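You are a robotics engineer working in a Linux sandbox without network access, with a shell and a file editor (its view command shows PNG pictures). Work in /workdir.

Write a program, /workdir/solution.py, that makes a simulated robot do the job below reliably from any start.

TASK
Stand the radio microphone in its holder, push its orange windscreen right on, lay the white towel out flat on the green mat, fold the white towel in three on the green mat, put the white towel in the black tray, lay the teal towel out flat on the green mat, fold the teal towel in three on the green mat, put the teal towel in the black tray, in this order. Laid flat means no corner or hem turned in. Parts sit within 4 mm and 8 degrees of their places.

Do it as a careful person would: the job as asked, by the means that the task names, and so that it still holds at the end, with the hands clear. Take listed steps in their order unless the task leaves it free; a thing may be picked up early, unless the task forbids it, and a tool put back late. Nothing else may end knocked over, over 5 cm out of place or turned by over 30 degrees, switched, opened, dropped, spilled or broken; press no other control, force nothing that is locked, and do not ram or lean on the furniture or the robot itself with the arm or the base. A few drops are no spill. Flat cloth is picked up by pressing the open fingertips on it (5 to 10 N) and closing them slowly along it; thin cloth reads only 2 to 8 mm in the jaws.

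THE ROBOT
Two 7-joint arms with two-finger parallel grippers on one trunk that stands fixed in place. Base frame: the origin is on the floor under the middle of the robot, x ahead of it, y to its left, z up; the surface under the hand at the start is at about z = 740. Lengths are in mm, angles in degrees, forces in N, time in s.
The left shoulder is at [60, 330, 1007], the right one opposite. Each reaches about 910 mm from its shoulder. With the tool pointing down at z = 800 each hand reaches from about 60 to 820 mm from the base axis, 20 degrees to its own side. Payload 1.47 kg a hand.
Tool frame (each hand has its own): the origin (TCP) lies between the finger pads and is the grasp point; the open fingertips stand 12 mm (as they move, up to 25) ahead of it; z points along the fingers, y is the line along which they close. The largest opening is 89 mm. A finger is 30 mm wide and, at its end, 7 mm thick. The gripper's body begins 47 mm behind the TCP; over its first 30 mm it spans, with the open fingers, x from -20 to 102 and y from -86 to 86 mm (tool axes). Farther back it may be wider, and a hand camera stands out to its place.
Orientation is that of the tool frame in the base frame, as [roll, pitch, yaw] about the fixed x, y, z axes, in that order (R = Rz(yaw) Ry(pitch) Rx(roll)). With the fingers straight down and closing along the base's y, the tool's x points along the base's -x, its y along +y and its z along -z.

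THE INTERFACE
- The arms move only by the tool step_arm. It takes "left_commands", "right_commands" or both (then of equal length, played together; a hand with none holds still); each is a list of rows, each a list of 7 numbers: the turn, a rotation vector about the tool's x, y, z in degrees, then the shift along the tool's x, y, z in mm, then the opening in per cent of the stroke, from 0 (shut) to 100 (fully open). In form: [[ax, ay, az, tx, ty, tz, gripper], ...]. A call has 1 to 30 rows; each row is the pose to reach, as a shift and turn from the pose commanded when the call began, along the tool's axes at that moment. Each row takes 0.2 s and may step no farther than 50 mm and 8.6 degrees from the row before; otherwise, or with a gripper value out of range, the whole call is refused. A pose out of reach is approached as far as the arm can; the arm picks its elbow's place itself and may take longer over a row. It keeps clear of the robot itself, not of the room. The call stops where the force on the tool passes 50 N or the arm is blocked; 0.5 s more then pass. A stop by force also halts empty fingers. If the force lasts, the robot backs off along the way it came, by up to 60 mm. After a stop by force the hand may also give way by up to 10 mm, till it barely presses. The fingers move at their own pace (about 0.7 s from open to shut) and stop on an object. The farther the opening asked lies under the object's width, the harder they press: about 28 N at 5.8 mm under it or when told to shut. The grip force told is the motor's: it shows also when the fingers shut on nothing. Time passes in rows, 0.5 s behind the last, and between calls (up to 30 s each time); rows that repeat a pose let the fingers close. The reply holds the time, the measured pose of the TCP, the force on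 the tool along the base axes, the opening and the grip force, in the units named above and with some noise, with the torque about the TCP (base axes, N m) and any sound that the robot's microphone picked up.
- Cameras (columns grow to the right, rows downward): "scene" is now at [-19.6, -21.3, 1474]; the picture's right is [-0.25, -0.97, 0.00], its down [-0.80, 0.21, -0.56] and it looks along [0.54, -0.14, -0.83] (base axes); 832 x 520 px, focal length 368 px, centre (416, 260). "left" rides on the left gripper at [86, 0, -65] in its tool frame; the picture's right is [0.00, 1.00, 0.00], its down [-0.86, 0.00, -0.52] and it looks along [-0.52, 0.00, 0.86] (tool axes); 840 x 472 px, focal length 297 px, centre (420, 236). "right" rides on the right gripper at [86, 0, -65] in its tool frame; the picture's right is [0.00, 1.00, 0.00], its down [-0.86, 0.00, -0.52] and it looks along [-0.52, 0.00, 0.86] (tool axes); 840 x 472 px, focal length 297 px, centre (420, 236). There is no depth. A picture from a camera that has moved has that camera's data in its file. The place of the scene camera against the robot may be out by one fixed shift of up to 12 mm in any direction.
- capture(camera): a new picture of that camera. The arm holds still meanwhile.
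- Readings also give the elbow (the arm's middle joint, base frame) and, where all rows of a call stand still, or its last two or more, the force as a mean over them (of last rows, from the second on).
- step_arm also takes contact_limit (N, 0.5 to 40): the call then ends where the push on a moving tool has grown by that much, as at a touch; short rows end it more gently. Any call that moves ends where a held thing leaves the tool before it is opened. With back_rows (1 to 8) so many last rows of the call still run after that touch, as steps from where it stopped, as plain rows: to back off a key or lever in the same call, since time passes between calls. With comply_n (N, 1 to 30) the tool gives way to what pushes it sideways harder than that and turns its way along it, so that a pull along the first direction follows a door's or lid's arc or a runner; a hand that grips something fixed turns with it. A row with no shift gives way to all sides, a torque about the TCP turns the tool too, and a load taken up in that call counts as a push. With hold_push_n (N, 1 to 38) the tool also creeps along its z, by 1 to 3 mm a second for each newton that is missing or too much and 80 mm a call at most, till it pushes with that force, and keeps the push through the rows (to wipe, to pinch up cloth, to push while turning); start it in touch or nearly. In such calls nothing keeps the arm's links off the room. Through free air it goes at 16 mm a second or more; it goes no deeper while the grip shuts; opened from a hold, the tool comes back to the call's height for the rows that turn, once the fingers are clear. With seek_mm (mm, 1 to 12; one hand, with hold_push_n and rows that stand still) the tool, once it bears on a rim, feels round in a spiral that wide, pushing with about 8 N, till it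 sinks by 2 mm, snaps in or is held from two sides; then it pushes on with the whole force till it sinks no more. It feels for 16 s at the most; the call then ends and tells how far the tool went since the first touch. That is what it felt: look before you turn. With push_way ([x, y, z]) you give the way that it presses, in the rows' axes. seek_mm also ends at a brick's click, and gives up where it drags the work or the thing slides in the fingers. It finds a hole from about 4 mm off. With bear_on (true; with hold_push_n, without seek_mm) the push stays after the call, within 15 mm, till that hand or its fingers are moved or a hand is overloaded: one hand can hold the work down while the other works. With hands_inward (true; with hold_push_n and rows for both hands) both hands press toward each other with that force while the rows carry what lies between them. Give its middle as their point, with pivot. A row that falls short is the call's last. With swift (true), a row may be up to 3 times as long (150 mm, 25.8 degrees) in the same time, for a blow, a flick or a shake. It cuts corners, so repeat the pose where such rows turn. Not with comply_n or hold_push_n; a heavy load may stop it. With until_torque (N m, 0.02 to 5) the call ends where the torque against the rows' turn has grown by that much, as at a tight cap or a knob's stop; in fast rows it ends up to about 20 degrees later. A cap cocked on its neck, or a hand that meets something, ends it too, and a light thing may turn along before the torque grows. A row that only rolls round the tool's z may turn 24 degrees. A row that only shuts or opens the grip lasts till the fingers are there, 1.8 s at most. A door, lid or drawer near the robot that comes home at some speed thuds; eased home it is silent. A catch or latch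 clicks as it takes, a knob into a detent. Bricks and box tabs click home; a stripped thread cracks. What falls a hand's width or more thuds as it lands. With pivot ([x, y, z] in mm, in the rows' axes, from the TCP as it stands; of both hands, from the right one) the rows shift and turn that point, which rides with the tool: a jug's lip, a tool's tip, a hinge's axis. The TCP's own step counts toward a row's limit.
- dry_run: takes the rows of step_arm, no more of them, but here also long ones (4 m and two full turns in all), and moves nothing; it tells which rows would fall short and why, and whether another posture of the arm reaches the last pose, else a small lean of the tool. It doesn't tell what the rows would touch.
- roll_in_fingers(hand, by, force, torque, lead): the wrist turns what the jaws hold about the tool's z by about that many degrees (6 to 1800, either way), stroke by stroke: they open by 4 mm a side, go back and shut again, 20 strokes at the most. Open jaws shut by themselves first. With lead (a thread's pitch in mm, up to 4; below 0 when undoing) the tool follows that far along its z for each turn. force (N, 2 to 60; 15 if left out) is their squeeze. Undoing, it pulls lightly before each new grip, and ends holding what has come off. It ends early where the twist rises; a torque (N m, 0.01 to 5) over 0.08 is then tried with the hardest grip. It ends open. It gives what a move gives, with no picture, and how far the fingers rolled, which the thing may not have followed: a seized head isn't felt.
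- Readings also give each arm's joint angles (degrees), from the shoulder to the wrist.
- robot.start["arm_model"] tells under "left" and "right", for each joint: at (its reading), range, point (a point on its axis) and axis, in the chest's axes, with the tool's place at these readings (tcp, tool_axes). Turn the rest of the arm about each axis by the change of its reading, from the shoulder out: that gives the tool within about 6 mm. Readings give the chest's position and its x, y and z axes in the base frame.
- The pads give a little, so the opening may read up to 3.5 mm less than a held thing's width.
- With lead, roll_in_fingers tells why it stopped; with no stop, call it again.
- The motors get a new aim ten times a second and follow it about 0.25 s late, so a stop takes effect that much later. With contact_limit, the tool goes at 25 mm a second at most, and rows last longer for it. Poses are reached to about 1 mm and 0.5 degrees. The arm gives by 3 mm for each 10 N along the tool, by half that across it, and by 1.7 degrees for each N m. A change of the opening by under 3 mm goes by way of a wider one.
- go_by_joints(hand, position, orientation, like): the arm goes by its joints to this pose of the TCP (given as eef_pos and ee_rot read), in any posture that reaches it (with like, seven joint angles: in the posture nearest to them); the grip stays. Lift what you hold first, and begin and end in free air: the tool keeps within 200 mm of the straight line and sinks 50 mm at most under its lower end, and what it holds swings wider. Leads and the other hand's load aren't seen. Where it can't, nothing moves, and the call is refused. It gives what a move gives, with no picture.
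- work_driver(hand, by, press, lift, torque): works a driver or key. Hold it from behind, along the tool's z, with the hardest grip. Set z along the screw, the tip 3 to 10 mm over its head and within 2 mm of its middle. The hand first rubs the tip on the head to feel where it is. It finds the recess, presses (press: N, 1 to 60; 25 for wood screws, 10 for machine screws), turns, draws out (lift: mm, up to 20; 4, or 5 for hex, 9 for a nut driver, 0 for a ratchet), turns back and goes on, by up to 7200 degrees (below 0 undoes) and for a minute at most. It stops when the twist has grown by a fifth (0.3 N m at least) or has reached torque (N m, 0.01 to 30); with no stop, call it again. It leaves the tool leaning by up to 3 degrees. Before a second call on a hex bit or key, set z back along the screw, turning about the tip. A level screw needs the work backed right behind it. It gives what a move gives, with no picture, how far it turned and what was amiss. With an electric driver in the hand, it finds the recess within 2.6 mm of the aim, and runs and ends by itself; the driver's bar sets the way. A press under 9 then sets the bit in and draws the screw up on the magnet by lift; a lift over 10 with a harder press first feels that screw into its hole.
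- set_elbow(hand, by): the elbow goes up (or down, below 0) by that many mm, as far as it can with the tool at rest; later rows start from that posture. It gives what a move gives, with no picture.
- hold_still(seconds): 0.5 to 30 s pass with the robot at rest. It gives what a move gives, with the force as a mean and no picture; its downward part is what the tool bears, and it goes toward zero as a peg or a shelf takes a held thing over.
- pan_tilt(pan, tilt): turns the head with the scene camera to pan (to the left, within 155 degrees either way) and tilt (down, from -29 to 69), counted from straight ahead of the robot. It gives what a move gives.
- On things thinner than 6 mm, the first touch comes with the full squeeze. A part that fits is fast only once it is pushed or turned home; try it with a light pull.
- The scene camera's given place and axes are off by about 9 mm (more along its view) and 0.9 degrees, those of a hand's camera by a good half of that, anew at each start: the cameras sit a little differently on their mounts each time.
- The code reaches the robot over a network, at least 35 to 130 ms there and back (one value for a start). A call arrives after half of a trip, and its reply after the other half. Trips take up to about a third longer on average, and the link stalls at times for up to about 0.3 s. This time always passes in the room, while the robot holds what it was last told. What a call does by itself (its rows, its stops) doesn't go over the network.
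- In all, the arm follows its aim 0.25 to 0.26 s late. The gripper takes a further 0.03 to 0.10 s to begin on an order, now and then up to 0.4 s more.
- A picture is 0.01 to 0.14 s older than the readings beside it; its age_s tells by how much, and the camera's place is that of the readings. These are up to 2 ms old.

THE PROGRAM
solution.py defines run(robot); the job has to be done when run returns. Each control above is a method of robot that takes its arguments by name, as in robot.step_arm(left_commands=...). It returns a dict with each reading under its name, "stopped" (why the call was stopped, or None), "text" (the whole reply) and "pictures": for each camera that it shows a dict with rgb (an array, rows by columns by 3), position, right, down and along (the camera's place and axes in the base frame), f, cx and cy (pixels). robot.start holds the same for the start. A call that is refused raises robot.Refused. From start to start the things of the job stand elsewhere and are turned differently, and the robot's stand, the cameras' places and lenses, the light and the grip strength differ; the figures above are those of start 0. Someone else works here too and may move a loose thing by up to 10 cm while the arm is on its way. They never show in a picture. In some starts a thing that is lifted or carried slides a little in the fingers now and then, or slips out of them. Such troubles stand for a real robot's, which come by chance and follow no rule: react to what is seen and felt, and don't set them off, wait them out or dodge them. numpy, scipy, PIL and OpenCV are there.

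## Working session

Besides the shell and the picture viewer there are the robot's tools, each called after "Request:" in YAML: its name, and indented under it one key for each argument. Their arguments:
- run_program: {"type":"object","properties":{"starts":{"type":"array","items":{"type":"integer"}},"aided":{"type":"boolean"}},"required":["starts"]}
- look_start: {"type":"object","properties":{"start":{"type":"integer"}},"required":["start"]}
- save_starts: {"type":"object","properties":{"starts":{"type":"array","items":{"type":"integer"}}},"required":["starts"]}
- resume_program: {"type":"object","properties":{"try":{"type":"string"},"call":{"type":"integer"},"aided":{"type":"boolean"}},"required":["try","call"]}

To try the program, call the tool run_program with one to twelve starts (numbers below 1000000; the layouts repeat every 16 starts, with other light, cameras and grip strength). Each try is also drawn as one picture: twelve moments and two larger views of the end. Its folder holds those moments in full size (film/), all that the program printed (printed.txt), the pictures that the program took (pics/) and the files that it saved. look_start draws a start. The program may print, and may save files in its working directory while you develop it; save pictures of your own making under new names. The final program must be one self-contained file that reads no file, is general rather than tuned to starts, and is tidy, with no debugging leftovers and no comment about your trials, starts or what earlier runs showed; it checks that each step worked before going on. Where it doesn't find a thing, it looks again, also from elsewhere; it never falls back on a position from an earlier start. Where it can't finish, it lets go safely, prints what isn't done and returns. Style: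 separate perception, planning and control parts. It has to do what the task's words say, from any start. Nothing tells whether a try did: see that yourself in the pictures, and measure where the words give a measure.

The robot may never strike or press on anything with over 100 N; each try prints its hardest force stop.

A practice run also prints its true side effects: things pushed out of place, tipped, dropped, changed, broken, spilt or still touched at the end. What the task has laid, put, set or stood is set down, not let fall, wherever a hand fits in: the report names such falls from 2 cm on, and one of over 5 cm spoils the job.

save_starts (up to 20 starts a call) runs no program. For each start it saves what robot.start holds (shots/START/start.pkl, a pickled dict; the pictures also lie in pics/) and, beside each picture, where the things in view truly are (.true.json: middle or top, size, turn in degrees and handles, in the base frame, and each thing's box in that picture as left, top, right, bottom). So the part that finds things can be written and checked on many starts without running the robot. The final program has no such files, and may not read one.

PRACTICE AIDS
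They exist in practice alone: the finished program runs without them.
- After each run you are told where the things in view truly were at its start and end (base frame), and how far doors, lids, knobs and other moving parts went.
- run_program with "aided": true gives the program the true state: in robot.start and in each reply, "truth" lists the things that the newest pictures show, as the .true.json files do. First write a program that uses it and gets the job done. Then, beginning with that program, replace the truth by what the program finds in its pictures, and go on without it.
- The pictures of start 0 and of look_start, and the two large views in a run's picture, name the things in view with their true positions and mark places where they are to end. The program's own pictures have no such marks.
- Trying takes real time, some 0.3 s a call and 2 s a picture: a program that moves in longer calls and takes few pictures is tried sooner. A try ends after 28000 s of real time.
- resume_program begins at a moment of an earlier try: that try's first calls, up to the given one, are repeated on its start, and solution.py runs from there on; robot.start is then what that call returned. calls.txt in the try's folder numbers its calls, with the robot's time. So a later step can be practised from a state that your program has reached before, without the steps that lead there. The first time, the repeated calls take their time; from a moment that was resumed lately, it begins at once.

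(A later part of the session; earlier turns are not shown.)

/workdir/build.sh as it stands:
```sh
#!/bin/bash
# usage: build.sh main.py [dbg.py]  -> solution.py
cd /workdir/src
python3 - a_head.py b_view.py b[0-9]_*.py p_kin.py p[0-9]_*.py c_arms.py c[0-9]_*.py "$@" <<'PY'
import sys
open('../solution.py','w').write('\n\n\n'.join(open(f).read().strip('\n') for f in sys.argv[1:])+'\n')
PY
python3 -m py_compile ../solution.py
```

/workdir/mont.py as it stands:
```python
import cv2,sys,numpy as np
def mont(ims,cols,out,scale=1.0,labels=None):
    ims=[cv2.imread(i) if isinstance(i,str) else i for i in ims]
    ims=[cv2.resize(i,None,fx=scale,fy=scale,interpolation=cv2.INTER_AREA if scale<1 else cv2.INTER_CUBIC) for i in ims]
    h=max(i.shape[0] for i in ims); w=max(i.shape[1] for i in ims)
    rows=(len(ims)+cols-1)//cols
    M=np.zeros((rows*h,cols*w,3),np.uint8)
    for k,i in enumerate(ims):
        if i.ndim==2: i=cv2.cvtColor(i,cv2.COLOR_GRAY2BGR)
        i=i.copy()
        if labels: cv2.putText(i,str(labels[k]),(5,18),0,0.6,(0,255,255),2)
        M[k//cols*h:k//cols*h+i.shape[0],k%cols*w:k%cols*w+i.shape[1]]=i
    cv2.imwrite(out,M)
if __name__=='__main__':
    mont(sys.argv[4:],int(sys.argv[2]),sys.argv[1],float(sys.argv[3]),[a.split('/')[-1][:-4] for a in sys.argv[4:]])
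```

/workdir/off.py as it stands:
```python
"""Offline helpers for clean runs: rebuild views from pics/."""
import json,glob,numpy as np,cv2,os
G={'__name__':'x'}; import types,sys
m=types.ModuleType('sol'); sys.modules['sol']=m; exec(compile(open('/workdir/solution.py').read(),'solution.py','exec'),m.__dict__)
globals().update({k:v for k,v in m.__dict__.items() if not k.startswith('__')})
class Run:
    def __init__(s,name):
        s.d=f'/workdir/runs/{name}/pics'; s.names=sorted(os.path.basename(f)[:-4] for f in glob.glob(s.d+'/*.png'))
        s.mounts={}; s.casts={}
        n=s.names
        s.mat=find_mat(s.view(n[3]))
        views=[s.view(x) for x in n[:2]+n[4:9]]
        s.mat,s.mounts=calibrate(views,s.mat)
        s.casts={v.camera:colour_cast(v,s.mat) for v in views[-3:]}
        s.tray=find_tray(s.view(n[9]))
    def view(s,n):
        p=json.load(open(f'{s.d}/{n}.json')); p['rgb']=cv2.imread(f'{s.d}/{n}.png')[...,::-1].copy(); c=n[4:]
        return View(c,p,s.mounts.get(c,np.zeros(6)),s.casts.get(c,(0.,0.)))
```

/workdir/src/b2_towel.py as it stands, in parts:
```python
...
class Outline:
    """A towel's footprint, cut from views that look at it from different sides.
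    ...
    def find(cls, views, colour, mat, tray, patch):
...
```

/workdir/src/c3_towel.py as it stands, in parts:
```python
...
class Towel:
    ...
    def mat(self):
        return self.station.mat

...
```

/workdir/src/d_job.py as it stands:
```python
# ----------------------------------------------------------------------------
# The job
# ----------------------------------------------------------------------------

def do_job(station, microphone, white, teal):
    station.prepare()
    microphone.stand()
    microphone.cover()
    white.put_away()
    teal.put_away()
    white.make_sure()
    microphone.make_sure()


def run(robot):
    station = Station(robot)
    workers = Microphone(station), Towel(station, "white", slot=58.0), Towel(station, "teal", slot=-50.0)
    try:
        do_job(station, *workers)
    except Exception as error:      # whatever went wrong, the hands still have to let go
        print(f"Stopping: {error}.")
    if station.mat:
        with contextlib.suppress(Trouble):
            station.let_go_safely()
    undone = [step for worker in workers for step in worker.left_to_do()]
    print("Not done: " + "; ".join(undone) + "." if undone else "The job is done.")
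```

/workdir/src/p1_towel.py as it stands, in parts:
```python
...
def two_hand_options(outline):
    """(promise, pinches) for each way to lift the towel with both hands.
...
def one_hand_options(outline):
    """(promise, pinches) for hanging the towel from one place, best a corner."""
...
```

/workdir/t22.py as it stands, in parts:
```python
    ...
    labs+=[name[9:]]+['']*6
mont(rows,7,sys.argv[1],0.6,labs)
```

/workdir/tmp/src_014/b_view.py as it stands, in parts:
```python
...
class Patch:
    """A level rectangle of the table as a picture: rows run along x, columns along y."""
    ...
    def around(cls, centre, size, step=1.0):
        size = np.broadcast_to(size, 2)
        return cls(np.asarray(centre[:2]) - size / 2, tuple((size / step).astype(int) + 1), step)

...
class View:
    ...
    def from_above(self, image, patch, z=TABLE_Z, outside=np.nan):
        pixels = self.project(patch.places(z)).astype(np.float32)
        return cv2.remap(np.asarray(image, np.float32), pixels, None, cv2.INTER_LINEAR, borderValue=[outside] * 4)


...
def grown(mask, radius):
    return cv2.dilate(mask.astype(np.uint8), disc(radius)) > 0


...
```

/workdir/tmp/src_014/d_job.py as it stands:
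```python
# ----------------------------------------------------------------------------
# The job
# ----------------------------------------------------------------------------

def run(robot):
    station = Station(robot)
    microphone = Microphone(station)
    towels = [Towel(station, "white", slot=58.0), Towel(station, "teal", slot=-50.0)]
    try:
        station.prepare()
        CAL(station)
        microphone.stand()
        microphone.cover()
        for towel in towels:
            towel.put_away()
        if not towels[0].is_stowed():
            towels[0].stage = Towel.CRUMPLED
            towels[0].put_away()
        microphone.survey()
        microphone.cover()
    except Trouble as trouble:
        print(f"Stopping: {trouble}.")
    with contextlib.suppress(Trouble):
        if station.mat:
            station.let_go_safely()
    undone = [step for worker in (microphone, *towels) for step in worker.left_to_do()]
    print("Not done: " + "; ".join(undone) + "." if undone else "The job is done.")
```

View /workdir/tmp/a.png

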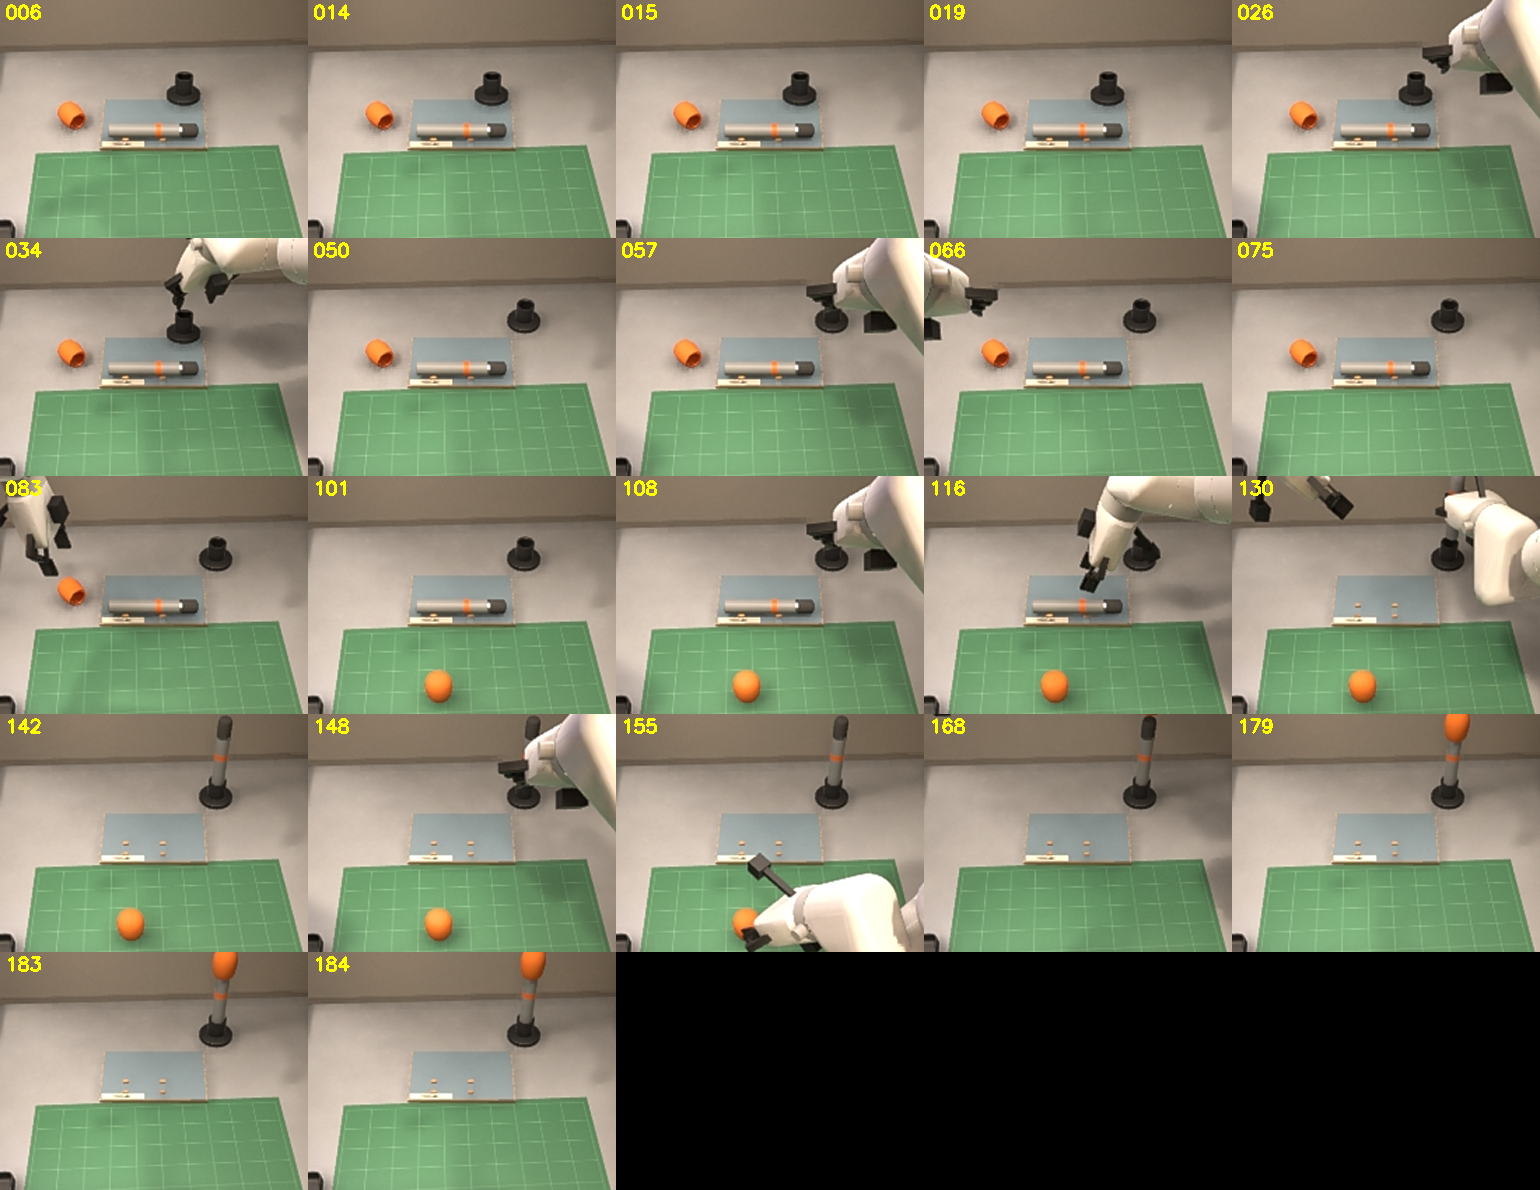

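```bash
cd /workdir && ./build.sh d_job.py dbg.py e9.py && python3 fake.py 0 -170 | tail -3; grep -v "^#" tmp/trace.txt | tail -3 | cut -c1-150; ./build.sh d_job.py; python3 lint.py; awk 'length>120' solution.py | wc -l; cp solution.py solution_v2.py
```

```text
>> teal end 122.00 cov 0.33 box [ 98.6 296. ] dev 1 [] None None
>> white end 106.00 cov 0.33 box [ 99.2 296.7] dev 1 [] None None
PRINT Not done: stand the microphone in its holder; push its windscreen on.
unused local onward hand
undefined top self
0
```

Request:
run_program:
  starts: [112,113,114,115,117,118,120,121,123,125,126,127]

```text
start 112: the program ran to its end; ended at 578 s after 342 calls; force stops 0; side effects: none; picture: runs/020_start112/film.png
truly, at the start (base frame, mm): microphone holder middle [769.0, -274.0, 775.0], turned 33.0 degrees; radio microphone middle [673.0, -230.0, 764.0], turned -163.0 degrees; foam windscreen middle [780.0, -15.0, 768.0], turned -12.0 degrees; white towel middle [321.0, -567.0, 760.0], its own corners [[411.0, -573.0, 754.0], [320.0, -543.0, 742.0], [364.0, -501.0, 759.0], [254.0, -696.0, 749.0]], 26% lying open; green mat top [425.0, -170.0, 740.0], turned 90.0 degrees; stage tray top [327.0, 257.0, 744.0], turned -89.0 degrees; teal towel middle [305.0, -814.0, 755.0], its own corners [[398.0, -857.0, 743.0], [323.0, -795.0, 742.0], [163.0, -715.0, 715.0], [284.0, -960.0, 743.0]], 47% lying open; vocal board middle [710.0, -219.0, 747.0], turned -73.0 degrees; black tray middle [327.0, 257.0, 752.0], turned -89.0 degrees
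truly, at the end (base frame, mm): microphone holder middle [769.0, -273.0, 775.0], turned 33.0 degrees; radio microphone middle [769.0, -273.0, 858.0], turned 3.0 degrees; foam windscreen middle [769.0, -273.0, 941.0], turned -47.0 degrees; white towel middle [381.0, 264.0, 753.0], its own corners [[347.0, 116.0, 769.0], [327.0, 406.0, 762.0], [414.0, 411.0, 753.0], [426.0, 121.0, 756.0]], 35% lying open; green mat top [425.0, -170.0, 740.0], turned 90.0 degrees; stage tray top [327.0, 257.0, 744.0], turned -89.0 degrees; teal towel middle [272.0, 259.0, 754.0], its own corners [[241.0, 114.0, 774.0], [315.0, 116.0, 758.0], [311.0, 402.0, 757.0], [235.0, 405.0, 765.0]], 34% lying open; black tray middle [327.0, 257.0, 752.0], turned -89.0 degrees
The job is done.

start 113: the program ran to its end; ended at 637 s after 357 calls; force stops 0; side effects: none; picture: runs/020_start113/film.png
truly, at the start (base frame, mm): microphone holder middle [760.0, -147.0, 775.0], turned -178.0 degrees; radio microphone middle [661.0, -58.0, 764.0], turned -177.0 degrees; foam windscreen middle [746.0, 50.0, 777.0], turned 30.0 degrees; white towel middle [432.0, -475.0, 763.0], its own corners [[520.0, -468.0, 766.0], [427.0, -446.0, 743.0], [468.0, -409.0, 776.0], [410.0, -615.0, 744.0]], 25% lying open; green mat top [425.0, -70.0, 740.0], turned 90.0 degrees; stage tray top [338.0, 416.0, 744.0], turned -91.0 degrees; teal towel middle [390.0, -767.0, 756.0], its own corners [[487.0, -790.0, 743.0], [404.0, -744.0, 742.0], [220.0, -697.0, 743.0], [409.0, -897.0, 764.0]], 46% lying open; black tray middle [338.0, 416.0, 752.0], turned -91.0 degrees
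truly, at the end (base frame, mm): microphone holder middle [760.0, -147.0, 775.0], turned -178.0 degrees; radio microphone middle [759.0, -147.0, 858.0], turned 12.0 degrees; foam windscreen middle [759.0, -147.0, 941.0], turned 15.0 degrees; white towel middle [396.0, 420.0, 753.0], its own corners [[348.0, 274.0, 763.0], [348.0, 565.0, 770.0], [434.0, 566.0, 753.0], [436.0, 278.0, 756.0]], 35% lying open; green mat top [425.0, -70.0, 740.0], turned 90.0 degrees; stage tray top [338.0, 416.0, 744.0], turned -91.0 degrees; teal towel middle [288.0, 422.0, 754.0], its own corners [[246.0, 276.0, 763.0], [241.0, 566.0, 765.0], [323.0, 568.0, 753.0], [333.0, 281.0, 762.0]], 34% lying open
Laying out the teal towel: the left hand does not hold the towel; trying again.
The job is done.

start 114: the program ran to its end; ended at 701 s after 387 calls; force stops 0; side effects: none; picture: runs/020_start114/film.png
truly, at the start (base frame, mm): microphone holder middle [736.0, -153.0, 775.0], turned -86.0 degrees; radio microphone middle [666.0, -120.0, 764.0], turned 180.0 degrees; foam windscreen middle [830.0, -15.0, 765.0], turned -49.0 degrees; white towel middle [418.0, -517.0, 762.0], its own corners [[500.0, -508.0, 769.0], [415.0, -479.0, 742.0], [475.0, -439.0, 743.0], [370.0, -658.0, 750.0]], 26% lying open; green mat top [425.0, -120.0, 740.0], turned 90.0 degrees; stage tray top [384.0, 380.0, 744.0], turned -95.0 degrees; teal towel middle [309.0, -751.0, 754.0], its own corners [[393.0, -809.0, 743.0], [322.0, -743.0, 742.0], [168.0, -621.0, 739.0], [265.0, -895.0, 743.0]], 48% lying open; black tray middle [384.0, 380.0, 752.0], turned -95.0 degrees; vocal board middle [705.0, -120.0, 747.0], turned -90.0 degrees
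truly, at the end (base frame, mm): microphone holder middle [736.0, -152.0, 775.0], turned -86.0 degrees; radio microphone middle [736.0, -152.0, 858.0], turned 9.0 degrees; foam windscreen middle [736.0, -152.0, 941.0], turned -58.0 degrees; white towel middle [439.0, 377.0, 754.0], its own corners [[385.0, 241.0, 763.0], [473.0, 227.0, 753.0], [483.0, 515.0, 753.0], [406.0, 530.0, 765.0]], 33% lying open; green mat top [425.0, -120.0, 740.0], turned 90.0 degrees; stage tray top [384.0, 380.0, 744.0], turned -95.0 degrees; teal towel middle [334.0, 388.0, 753.0], its own corners [[292.0, 537.0, 762.0], [285.0, 244.0, 764.0], [369.0, 242.0, 753.0], [378.0, 529.0, 753.0]], 35% lying open
The job is done.

start 115: the program ran to its end; ended at 579 s after 353 calls; force stops 0; side effects: none; picture: runs/020_start115/film.png
truly, at the start (base frame, mm): microphone holder middle [764.0, -246.0, 773.0], turned -169.0 degrees; radio microphone middle [666.0, -120.0, 764.0], turned 180.0 degrees; foam windscreen middle [769.0, -47.0, 777.0], turned 125.0 degrees; white towel middle [401.0, -515.0, 763.0], its own corners [[483.0, -507.0, 767.0], [397.0, -489.0, 743.0], [451.0, -446.0, 766.0], [372.0, -652.0, 744.0]], 25% lying open; green mat top [425.0, -120.0, 740.0], turned 90.0 degrees; stage tray top [333.0, 337.0, 744.0], turned -89.0 degrees; teal towel middle [410.0, -824.0, 755.0], its own corners [[500.0, -862.0, 743.0], [427.0, -801.0, 743.0], [253.0, -723.0, 743.0], [401.0, -947.0, 774.0]], 45% lying open; black tray middle [333.0, 337.0, 752.0], turned -89.0 degrees
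truly, at the end (base frame, mm): microphone holder middle [766.0, -282.0, 766.0], turned -172.0 degrees; radio microphone middle [766.0, -282.0, 849.0], turned 3.0 degrees; foam windscreen middle [766.0, -282.0, 932.0], turned 109.0 degrees; white towel middle [386.0, 341.0, 754.0], its own corners [[418.0, 489.0, 753.0], [432.0, 200.0, 757.0], [350.0, 194.0, 769.0], [336.0, 485.0, 765.0]], 34% lying open; green mat top [425.0, -120.0, 740.0], turned 90.0 degrees; stage tray top [333.0, 337.0, 744.0], turned -89.0 degrees; teal towel middle [280.0, 334.0, 754.0], its own corners [[327.0, 192.0, 753.0], [312.0, 479.0, 757.0], [234.0, 477.0, 760.0], [251.0, 188.0, 767.0]], 34% lying open; black tray middle [333.0, 337.0, 752.0], turned -89.0 degrees
The job is done.

start 117: the program ran to its end; ended at 600 s after 344 calls; force stops 0; side effects: none; picture: runs/020_start117/film.png
truly, at the start (base frame, mm): microphone holder middle [738.0, -189.0, 775.0], turned -77.0 degrees; radio microphone middle [666.0, -117.0, 764.0], turned 166.0 degrees; foam windscreen middle [811.0, -82.0, 773.0], turned 159.0 degrees; white towel middle [400.0, -492.0, 763.0], its own corners [[481.0, -483.0, 767.0], [395.0, -467.0, 743.0], [450.0, -424.0, 766.0], [379.0, -630.0, 745.0]], 25% lying open; green mat top [425.0, -70.0, 740.0], turned 90.0 degrees; stage tray top [373.0, 439.0, 744.0], turned -106.0 degrees; teal towel middle [341.0, -711.0, 756.0], its own corners [[434.0, -751.0, 743.0], [360.0, -692.0, 742.0], [182.0, -614.0, 743.0], [330.0, -859.0, 743.0]], 47% lying open; black tray middle [373.0, 439.0, 752.0], turned -106.0 degrees
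truly, at the end (base frame, mm): microphone holder middle [738.0, -190.0, 775.0], turned -76.0 degrees; radio microphone middle [738.0, -190.0, 858.0], turned 14.0 degrees; foam windscreen middle [738.0, -190.0, 941.0], turned 175.0 degrees; white towel middle [428.0, 424.0, 754.0], its own corners [[432.0, 275.0, 761.0], [353.0, 292.0, 764.0], [413.0, 577.0, 765.0], [497.0, 555.0, 753.0]], 35% lying open; green mat top [425.0, -70.0, 740.0], turned 90.0 degrees; stage tray top [373.0, 439.0, 744.0], turned -106.0 degrees; teal towel middle [324.0, 452.0, 753.0], its own corners [[306.0, 601.0, 764.0], [245.0, 321.0, 766.0], [327.0, 304.0, 753.0], [391.0, 583.0, 754.0]], 35% lying open
Setting up the microphone: the part has moved; trying again.
The job is done.

start 118: the program ran to its end; ended at 560 s after 328 calls; force stops 0; side effects: none; picture: runs/020_start118/film.png
truly, at the start (base frame, mm): microphone holder middle [754.0, -240.0, 775.0], turned -63.0 degrees; radio microphone middle [663.0, -122.0, 764.0], turned 177.0 degrees; foam windscreen middle [738.0, -16.0, 777.0], turned -113.0 degrees; white towel middle [307.0, -515.0, 762.0], its own corners [[413.0, -521.0, 764.0], [316.0, -483.0, 742.0], [370.0, -459.0, 758.0], [222.0, -644.0, 743.0]], 28% lying open; green mat top [425.0, -120.0, 740.0], turned 90.0 degrees; stage tray top [355.0, 379.0, 744.0], turned -88.0 degrees; teal towel middle [459.0, -804.0, 755.0], its own corners [[551.0, -833.0, 743.0], [472.0, -782.0, 743.0], [288.0, -739.0, 743.0], [471.0, -947.0, 753.0]], 46% lying open; black tray middle [355.0, 379.0, 752.0], turned -88.0 degrees; vocal board middle [702.0, -124.0, 747.0], turned -93.0 degrees
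truly, at the end (base frame, mm): microphone holder middle [746.0, -213.0, 775.0], turned -64.0 degrees; radio microphone middle [746.0, -212.0, 858.0], turned 8.0 degrees; foam windscreen middle [746.0, -212.0, 941.0], turned -127.0 degrees; white towel middle [409.0, 388.0, 753.0], its own corners [[352.0, 531.0, 761.0], [368.0, 241.0, 767.0], [454.0, 244.0, 751.0], [441.0, 531.0, 753.0]], 35% lying open; green mat top [425.0, -120.0, 740.0], turned 90.0 degrees; stage tray top [355.0, 379.0, 744.0], turned -88.0 degrees; teal towel middle [302.0, 382.0, 753.0], its own corners [[351.0, 238.0, 752.0], [330.0, 530.0, 754.0], [242.0, 522.0, 762.0], [266.0, 234.0, 761.0]], 35% lying open
The job is done.

start 120: the program ran to its end; ended at 965 s after 549 calls; force stops 0; side effects: none; picture: runs/020_start120/film.png
truly, at the start (base frame, mm): microphone holder middle [790.0, -213.0, 775.0], turned 111.0 degrees; radio microphone middle [670.0, -121.0, 764.0], turned -174.0 degrees; foam windscreen middle [725.0, -41.0, 777.0], turned -150.0 degrees; white towel middle [311.0, -509.0, 763.0], its own corners [[390.0, -497.0, 765.0], [307.0, -475.0, 742.0], [359.0, -436.0, 743.0], [272.0, -649.0, 747.0]], 25% lying open; green mat top [425.0, -120.0, 740.0], turned 90.0 degrees; stage tray top [333.0, 338.0, 744.0], turned -87.0 degrees; teal towel middle [358.0, -801.0, 756.0], its own corners [[458.0, -824.0, 743.0], [373.0, -776.0, 743.0], [222.0, -684.0, 746.0], [397.0, -887.0, 754.0]], 37% lying open; black tray middle [333.0, 338.0, 752.0], turned -87.0 degrees; vocal board middle [709.0, -116.0, 747.0], turned -84.0 degrees
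truly, at the end (base frame, mm): microphone holder middle [765.0, -197.0, 775.0], turned 117.0 degrees; radio microphone middle [764.0, -198.0, 858.0], turned 7.0 degrees; foam windscreen middle [764.0, -198.0, 941.0], turned -163.0 degrees; white towel middle [388.0, 345.0, 753.0], its own corners [[354.0, 194.0, 762.0], [443.0, 207.0, 754.0], [414.0, 494.0, 752.0], [329.0, 484.0, 766.0]], 36% lying open; green mat top [425.0, -120.0, 740.0], turned 90.0 degrees; stage tray top [333.0, 338.0, 744.0], turned -87.0 degrees; teal towel middle [283.0, 337.0, 755.0], its own corners [[327.0, 203.0, 769.0], [260.0, 188.0, 763.0], [226.0, 477.0, 767.0], [299.0, 490.0, 750.0]], 33% lying open; black tray middle [333.0, 338.0, 752.0], turned -87.0 degrees
Putting away the white towel: it does not lie as it should.
Laying out the teal towel: the left hand does not hold the towel; trying again.
The job is done.

start 121: the program ran to its end; ended at 577 s after 365 calls; force stops 0; side effects: none; picture: runs/020_start121/film.png
truly, at the start (base frame, mm): microphone holder middle [732.0, -182.0, 774.0], turned -90.0 degrees; radio microphone middle [663.0, -63.0, 764.0], turned -180.0 degrees; foam windscreen middle [842.0, -123.0, 768.0], turned 10.0 degrees; white towel middle [318.0, -477.0, 763.0], its own corners [[409.0, -521.0, 766.0], [324.0, -448.0, 742.0], [384.0, -419.0, 747.0], [253.0, -605.0, 745.0]], 27% lying open; green mat top [425.0, -70.0, 740.0], turned 90.0 degrees; stage tray top [335.0, 373.0, 744.0], turned -89.0 degrees; teal towel middle [449.0, -779.0, 757.0], its own corners [[549.0, -793.0, 743.0], [460.0, -753.0, 743.0], [304.0, -670.0, 753.0], [509.0, -858.0, 757.0]], 33% lying open; black tray middle [335.0, 373.0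, 752.0], turned -89.0 degrees; vocal board middle [702.0, -62.0, 747.0], turned -90.0 degrees
truly, at the end (base frame, mm): microphone holder middle [748.0, -149.0, 775.0], turned -93.0 degrees; radio microphone middle [748.0, -149.0, 858.0], turned 11.0 degrees; foam windscreen middle [748.0, -149.0, 941.0], turned 8.0 degrees; white towel middle [391.0, 376.0, 754.0], its own corners [[356.0, 235.0, 766.0], [432.0, 234.0, 762.0], [423.0, 519.0, 755.0], [351.0, 519.0, 765.0]], 33% lying open; green mat top [425.0, -70.0, 740.0], turned 90.0 degrees; stage tray top [335.0, 373.0, 744.0], turned -89.0 degrees; teal towel middle [279.0, 373.0, 753.0], its own corners [[329.0, 230.0, 753.0], [307.0, 520.0, 753.0], [223.0, 517.0, 762.0], [242.0, 227.0, 762.0]], 35% lying open; black tray middle [335.0, 373.0, 752.0], turned -89.0 degrees
The job is done.

start 123: the program ran to its end; ended at 508 s after 318 calls; force stops 0; side effects: none; picture: runs/020_start123/film.png
truly, at the start (base frame, mm): microphone holder middle [769.0, -202.0, 772.0], turned 137.0 degrees; radio microphone middle [664.0, -80.0, 764.0], turned -172.0 degrees; foam windscreen middle [757.0, 13.0, 777.0], turned -51.0 degrees; white towel middle [428.0, -420.0, 763.0], its own corners [[509.0, -411.0, 772.0], [422.0, -394.0, 743.0], [475.0, -349.0, 765.0], [406.0, -561.0, 744.0]], 26% lying open; green mat top [425.0, -20.0, 740.0], turned 90.0 degrees; stage tray top [437.0, 494.0, 744.0], turned -82.0 degrees; teal towel middle [369.0, -673.0, 755.0], its own corners [[464.0, -702.0, 743.0], [385.0, -650.0, 743.0], [200.0, -598.0, 743.0], [377.0, -820.0, 743.0]], 47% lying open; black tray middle [437.0, 494.0, 752.0], turned -82.0 degrees; vocal board middle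 [703.0, -74.0, 747.0], turned -82.0 degrees
truly, at the end (base frame, mm): microphone holder middle [769.0, -224.0, 766.0], turned 137.0 degrees; radio microphone middle [768.0, -223.0, 849.0], turned 6.0 degrees; foam windscreen middle [768.0, -223.0, 932.0], turned -68.0 degrees; white towel middle [491.0, 505.0, 753.0], its own corners [[461.0, 357.0, 751.0], [546.0, 365.0, 755.0], [507.0, 652.0, 754.0], [419.0, 639.0, 767.0]], 35% lying open; green mat top [425.0, -20.0, 740.0], turned 90.0 degrees; stage tray top [437.0, 494.0, 744.0], turned -82.0 degrees; teal towel middle [384.0, 489.0, 754.0], its own corners [[440.0, 356.0, 753.0], [402.0, 636.0, 757.0], [316.0, 623.0, 759.0], [362.0, 339.0, 765.0]], 34% lying open; black tray middle [437.0, 494.0, 752.0], turned -82.0 degrees
The job is done.

start 125: the program ran to its end; ended at 666 s after 386 calls; force stops 0; side effects: none; picture: runs/020_start125/film.png
truly, at the start (base frame, mm): microphone holder middle [798.0, -85.0, 773.0], turned -122.0 degrees; radio microphone middle [671.0, -11.0, 764.0], turned 177.0 degrees; foam windscreen middle [727.0, 168.0, 764.0], turned -53.0 degrees; white towel middle [404.0, -424.0, 762.0], its own corners [[506.0, -424.0, 761.0], [411.0, -390.0, 742.0], [479.0, -375.0, 757.0], [274.0, -517.0, 748.0]], 33% lying open; green mat top [425.0, -20.0, 740.0], turned 90.0 degrees; stage tray top [335.0, 430.0, 744.0], turned -90.0 degrees; teal towel middle [358.0, -650.0, 756.0], its own corners [[448.0, -686.0, 743.0], [375.0, -631.0, 743.0], [196.0, -567.0, 743.0], [354.0, -795.0, 743.0]], 45% lying open; black tray middle [335.0, 430.0, 752.0], turned -90.0 degrees
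truly, at the end (base frame, mm): microphone holder middle [829.0, -89.0, 766.0], turned -125.0 degrees; radio microphone middle [829.0, -89.0, 849.0], turned 18.0 degrees; foam windscreen middle [829.0, -89.0, 932.0], turned -2.0 degrees; white towel middle [391.0, 433.0, 753.0], its own corners [[353.0, 287.0, 767.0], [342.0, 578.0, 761.0], [426.0, 580.0, 753.0], [434.0, 290.0, 757.0]], 34% lying open; green mat top [425.0, -20.0, 740.0], turned 90.0 degrees; stage tray top [335.0, 430.0, 744.0], turned -90.0 degrees; teal towel middle [285.0, 432.0, 754.0], its own corners [[321.0, 573.0, 757.0], [244.0, 577.0, 769.0], [242.0, 288.0, 765.0], [325.0, 294.0, 762.0]], 34% lying open; black tray middle [335.0, 430.0, 752.0], turned -90.0 degrees
Laying out the teal towel: the right hand does not hold the towel; trying again.
The job is done.

start 126: the program ran to its end; ended at 618 s after 369 calls; force stops 0; side effects: none; picture: runs/020_start126/film.png
truly, at the start (base frame, mm): microphone holder middle [762.0, -209.0, 775.0], turned 68.0 degrees; radio microphone middle [653.0, -129.0, 764.0], turned -175.0 degrees; foam windscreen middle [848.0, -103.0, 768.0], turned 142.0 degrees; white towel middle [417.0, -500.0, 763.0], its own corners [[522.0, -518.0, 759.0], [412.0, -475.0, 742.0], [467.0, -426.0, 770.0], [401.0, -642.0, 745.0]], 27% lying open; green mat top [425.0, -120.0, 740.0], turned 90.0 degrees; stage tray top [448.0, 395.0, 744.0], turned -91.0 degrees; teal towel middle [425.0, -779.0, 756.0], its own corners [[509.0, -817.0, 743.0], [428.0, -770.0, 742.0], [291.0, -714.0, 743.0], [427.0, -918.0, 743.0]], 41% lying open; black tray middle [448.0, 395.0, 752.0], turned -91.0 degrees
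truly, at the end (base frame, mm): microphone holder middle [744.0, -204.0, 775.0], turned 68.0 degrees; radio microphone middle [744.0, -204.0, 858.0], turned 10.0 degrees; foam windscreen middle [744.0, -204.0, 941.0], turned 137.0 degrees; white towel middle [503.0, 398.0, 753.0], its own corners [[457.0, 251.0, 764.0], [451.0, 542.0, 763.0], [537.0, 546.0, 752.0], [545.0, 254.0, 755.0]], 35% lying open; green mat top [425.0, -120.0, 740.0], turned 90.0 degrees; stage tray top [448.0, 395.0, 744.0], turned -91.0 degrees; teal towel middle [394.0, 398.0, 753.0], its own corners [[349.0, 547.0, 763.0], [352.0, 253.0, 766.0], [437.0, 252.0, 751.0], [430.0, 543.0, 755.0]], 35% lying open
The job is done.

start 127: the program ran to its end; ended at 668 s after 396 calls; force stops 0; side effects: none; picture: runs/020_start127/film.png
truly, at the start (base frame, mm): microphone holder middle [747.0, -134.0, 775.0], turned -104.0 degrees; radio microphone middle [652.0, -73.0, 764.0], turned 174.0 degrees; foam windscreen middle [784.0, 42.0, 773.0], turned 105.0 degrees; white towel middle [401.0, -469.0, 763.0], its own corners [[504.0, -487.0, 753.0], [396.0, -443.0, 743.0], [448.0, -399.0, 767.0], [375.0, -607.0, 747.0]], 27% lying open; green mat top [425.0, -70.0, 740.0], turned 90.0 degrees; stage tray top [396.0, 433.0, 744.0], turned -103.0 degrees; teal towel middle [334.0, -786.0, 756.0], its own corners [[429.0, -827.0, 743.0], [347.0, -773.0, 742.0], [175.0, -691.0, 743.0], [326.0, -897.0, 773.0]], 45% lying open; black tray middle [396.0, 433.0, 752.0], turned -103.0 degrees
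truly, at the end (base frame, mm): microphone holder middle [730.0, -132.0, 775.0], turned -100.0 degrees; radio microphone middle [730.0, -131.0, 858.0], turned 12.0 degrees; foam windscreen middle [730.0, -131.0, 941.0], turned 125.0 degrees; white towel middle [449.0, 420.0, 754.0], its own corners [[515.0, 556.0, 752.0], [437.0, 572.0, 771.0], [375.0, 288.0, 761.0], [462.0, 272.0, 755.0]], 35% lying open; green mat top [425.0, -70.0, 740.0], turned 90.0 degrees; stage tray top [396.0, 433.0, 744.0], turned -103.0 degrees; teal towel middle [346.0, 444.0, 753.0], its own corners [[330.0, 597.0, 759.0], [273.0, 310.0, 760.0], [356.0, 292.0, 755.0], [413.0, 577.0, 755.0]], 35% lying open; black tray middle [396.0, 433.0, 752.0], turned -103.0 degrees
Setting up the microphone: the part has moved; trying again.
The job is done.
```

```bash
cd /workdir; sed -i 's/mont(rows,7,sys.argv\[1\],0.6,labs)/mont(rows,7,sys.argv[1],0.5,labs)/' t22.py; (python3 t22.py tmp/c.png 020_start11 > tmp/c.txt & python3 t22.py tmp/d.png 020_start12 > tmp/d.txt; wait); cat tmp/c.txt tmp/d.txt | sed -E '/start120/!s/ [0-9]{3}([wt])/ \1/g'
```

```text
start112 w(0.37) w(0.58) w1(0.99 298x298/7) w2(0.67 202x298/5) w3(0.32 96x295/5) t(0.44 138x276/40) t(0.49) t(0.83) t1(0.98 298x297/5) t2(0.64 194x297/9) t3(0.33 100x295/8)
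start113 w(0.34) w(0.76) w1(1.02 301x303/4) w2(0.70 207x302/6) w3(0.37 108x309/5) t(0.42 114x332/33) t(0.43) t(0.43) t(0.73) t1(0.96 295x291/7) t2(0.65 200x294/6) t3(0.31 97x291/7)
start114 w(0.47) w(0.38) w(0.33) w(0.48) w(0.78) w1(0.97 295x294/6) w2(0.65 198x294/5) w3(0.32 96x294/4) t(0.44 136x287/27) t1(0.99 298x298/4) t2(0.68 205x296/5) t3(0.34 102x294/5)
start115 w(0.52) w(0.76) w1(0.99 298x299/6) w2(0.67 198x301/8) w3(0.32 95x297/4) t(0.46 135x299/31) t(0.55) t1(0.98 297x297/5) t2(0.64 193x297/6) t3(0.31 95x295/5)
start117 w(0.45) w(0.42) w1(0.98 295x298/8) w2(0.67 203x297/6) w3(0.32 98x295/7) t(0.42 151x251/51) t1(0.97 297x294/4) t2(0.68 207x296/10) t3(0.33 103x290/8)
start118 w(0.35) w1(0.98 297x295/5) w2(0.69 207x298/4) w3(0.35 105x298/4) t(0.49 137x325/37) t(0.60) t1(0.98 297x297/6) t2(0.67 202x296/6) t3(0.33 100x292/5)
start120 142w(0.45) 162w(0.47) 179w(0.37) 199w(0.59) 215w(0.45) 235w(0.49) 254w(0.81) 271w(0.52) 290w(0.81) 307w(0.66) 324w(0.61) 343w(0.91) 348w(0.91) 365w(0.76) 385w1(0.99 296x300/7) 400w2(0.69 207x299/5) 415w3(0.35 106x297/6) 467t(0.53 172x280/46) 482t(0.55) 501t(0.93) 519t1(0.98 297x297/6) 534t2(0.65 195x297/6) 549t3(0.31 92x296/6)
start121 w(0.43) w(0.74) w1(0.98 297x297/5) w2(0.65 194x297/5) w3(0.33 100x296/6) t(0.42 136x310/56) t(0.75) t1(0.99 297x299/5) t2(0.66 200x298/7) t3(0.33 100x295/6)
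start123 w(0.57) w1(0.97 296x294/7) w2(0.66 200x295/5) w3(0.32 98x296/6) t(0.47 141x316/58) t1(0.97 294x296/6) t2(0.66 200x296/4) t3(0.32 98x291/5)
start125 w(0.69) w(0.98 296x295/26) w1(1.00 298x300/5) w2(0.68 202x301/4) w3(0.33 98x297/5) t(0.36 114x263/47) t(0.48) t(0.84) t1(0.98 298x296/7) t2(0.66 200x298/7) t3(0.31 96x294/8)
start126 w(0.46) w(0.61) w1(0.99 297x297/4) w2(0.66 200x297/3) w3(0.32 97x295/4) t(0.47 204x202/46) t(0.80) t1(0.99 299x297/4) t2(0.65 198x296/7) t3(0.31 94x295/6)
start127 w(0.26) w(0.55) w1(0.96 295x292/7) w2(0.67 203x297/6) w3(0.33 100x295/6) t(0.23 169x128/26) t(0.40) t(0.53) t1(0.96 294x292/7) t2(0.67 203x295/7) t3(0.33 100x293/7)
```

View /workdir/tmp/c.png

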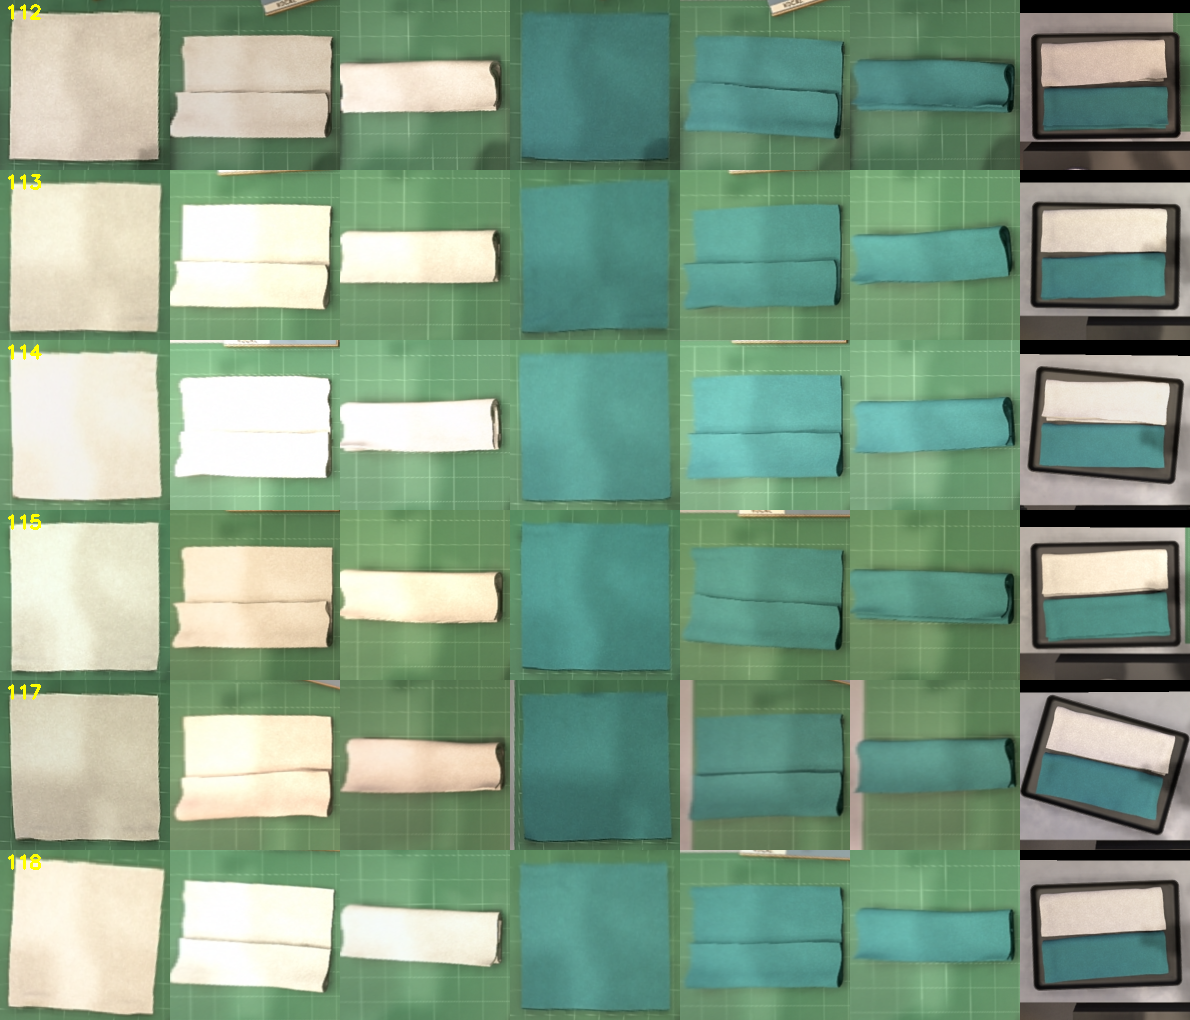

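View /workdir/tmp/d.png

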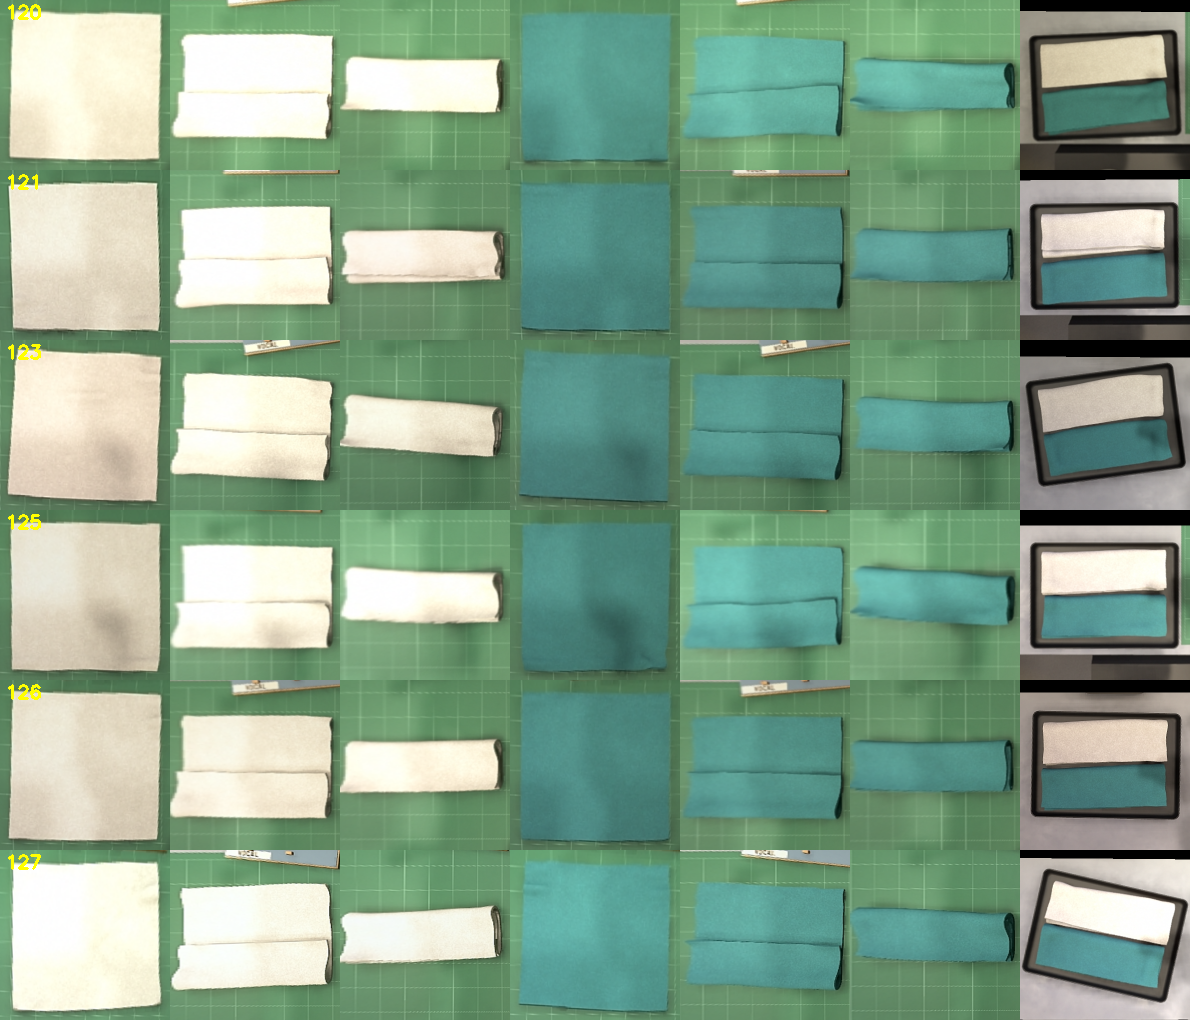

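```bash
cd /workdir && cat > t24.py <<'EOF'
from off import *
from mont import mont
import sys
r=Run(sys.argv[1]); n=r.names; ims=[];labs=[]
for a in sys.argv[3:]:
    i=n.index(a+'_left'); vs=[r.view(x) for x in n[i:i+3]]; P=Patch.around(r.mat.centre,r.mat.size+[60,160])
    o=Outline.find(vs,sys.argv[2],r.mat,r.tray,P)
    im=np.nan_to_num(vs[2].from_above(vs[2].rgb,P,745)).astype(np.uint8)[...,::-1].copy()
    im[o.mask&grown(~o.mask,1)]=(0,0,255)
    opts=sorted(list(two_hand_options(o))+list(one_hand_options(o)),key=lambda x:-x[0])
    for (pr,ps),c in reversed(list(zip(opts,((255,0,0),(255,0,255))))):
        for p in ps: cv2.line(im,*(tuple((q[:2]-P.origin)[::-1].astype(int).tolist()) for q in (p.edge,p.edge+38*p.inward)),c,4)
    ims.append(im[::-1,::-1]); labs.append(f'{a} {opts[0][0]:.2f} {opts[1][0]:.2f}')
mont(ims,4,'tmp/a.png',0.55,labs)
EOF
python3 t24.py 020_start120 white 142 162 179 199 215 235 254 271 290 307 324 343 365
```

```text
(no output)
```

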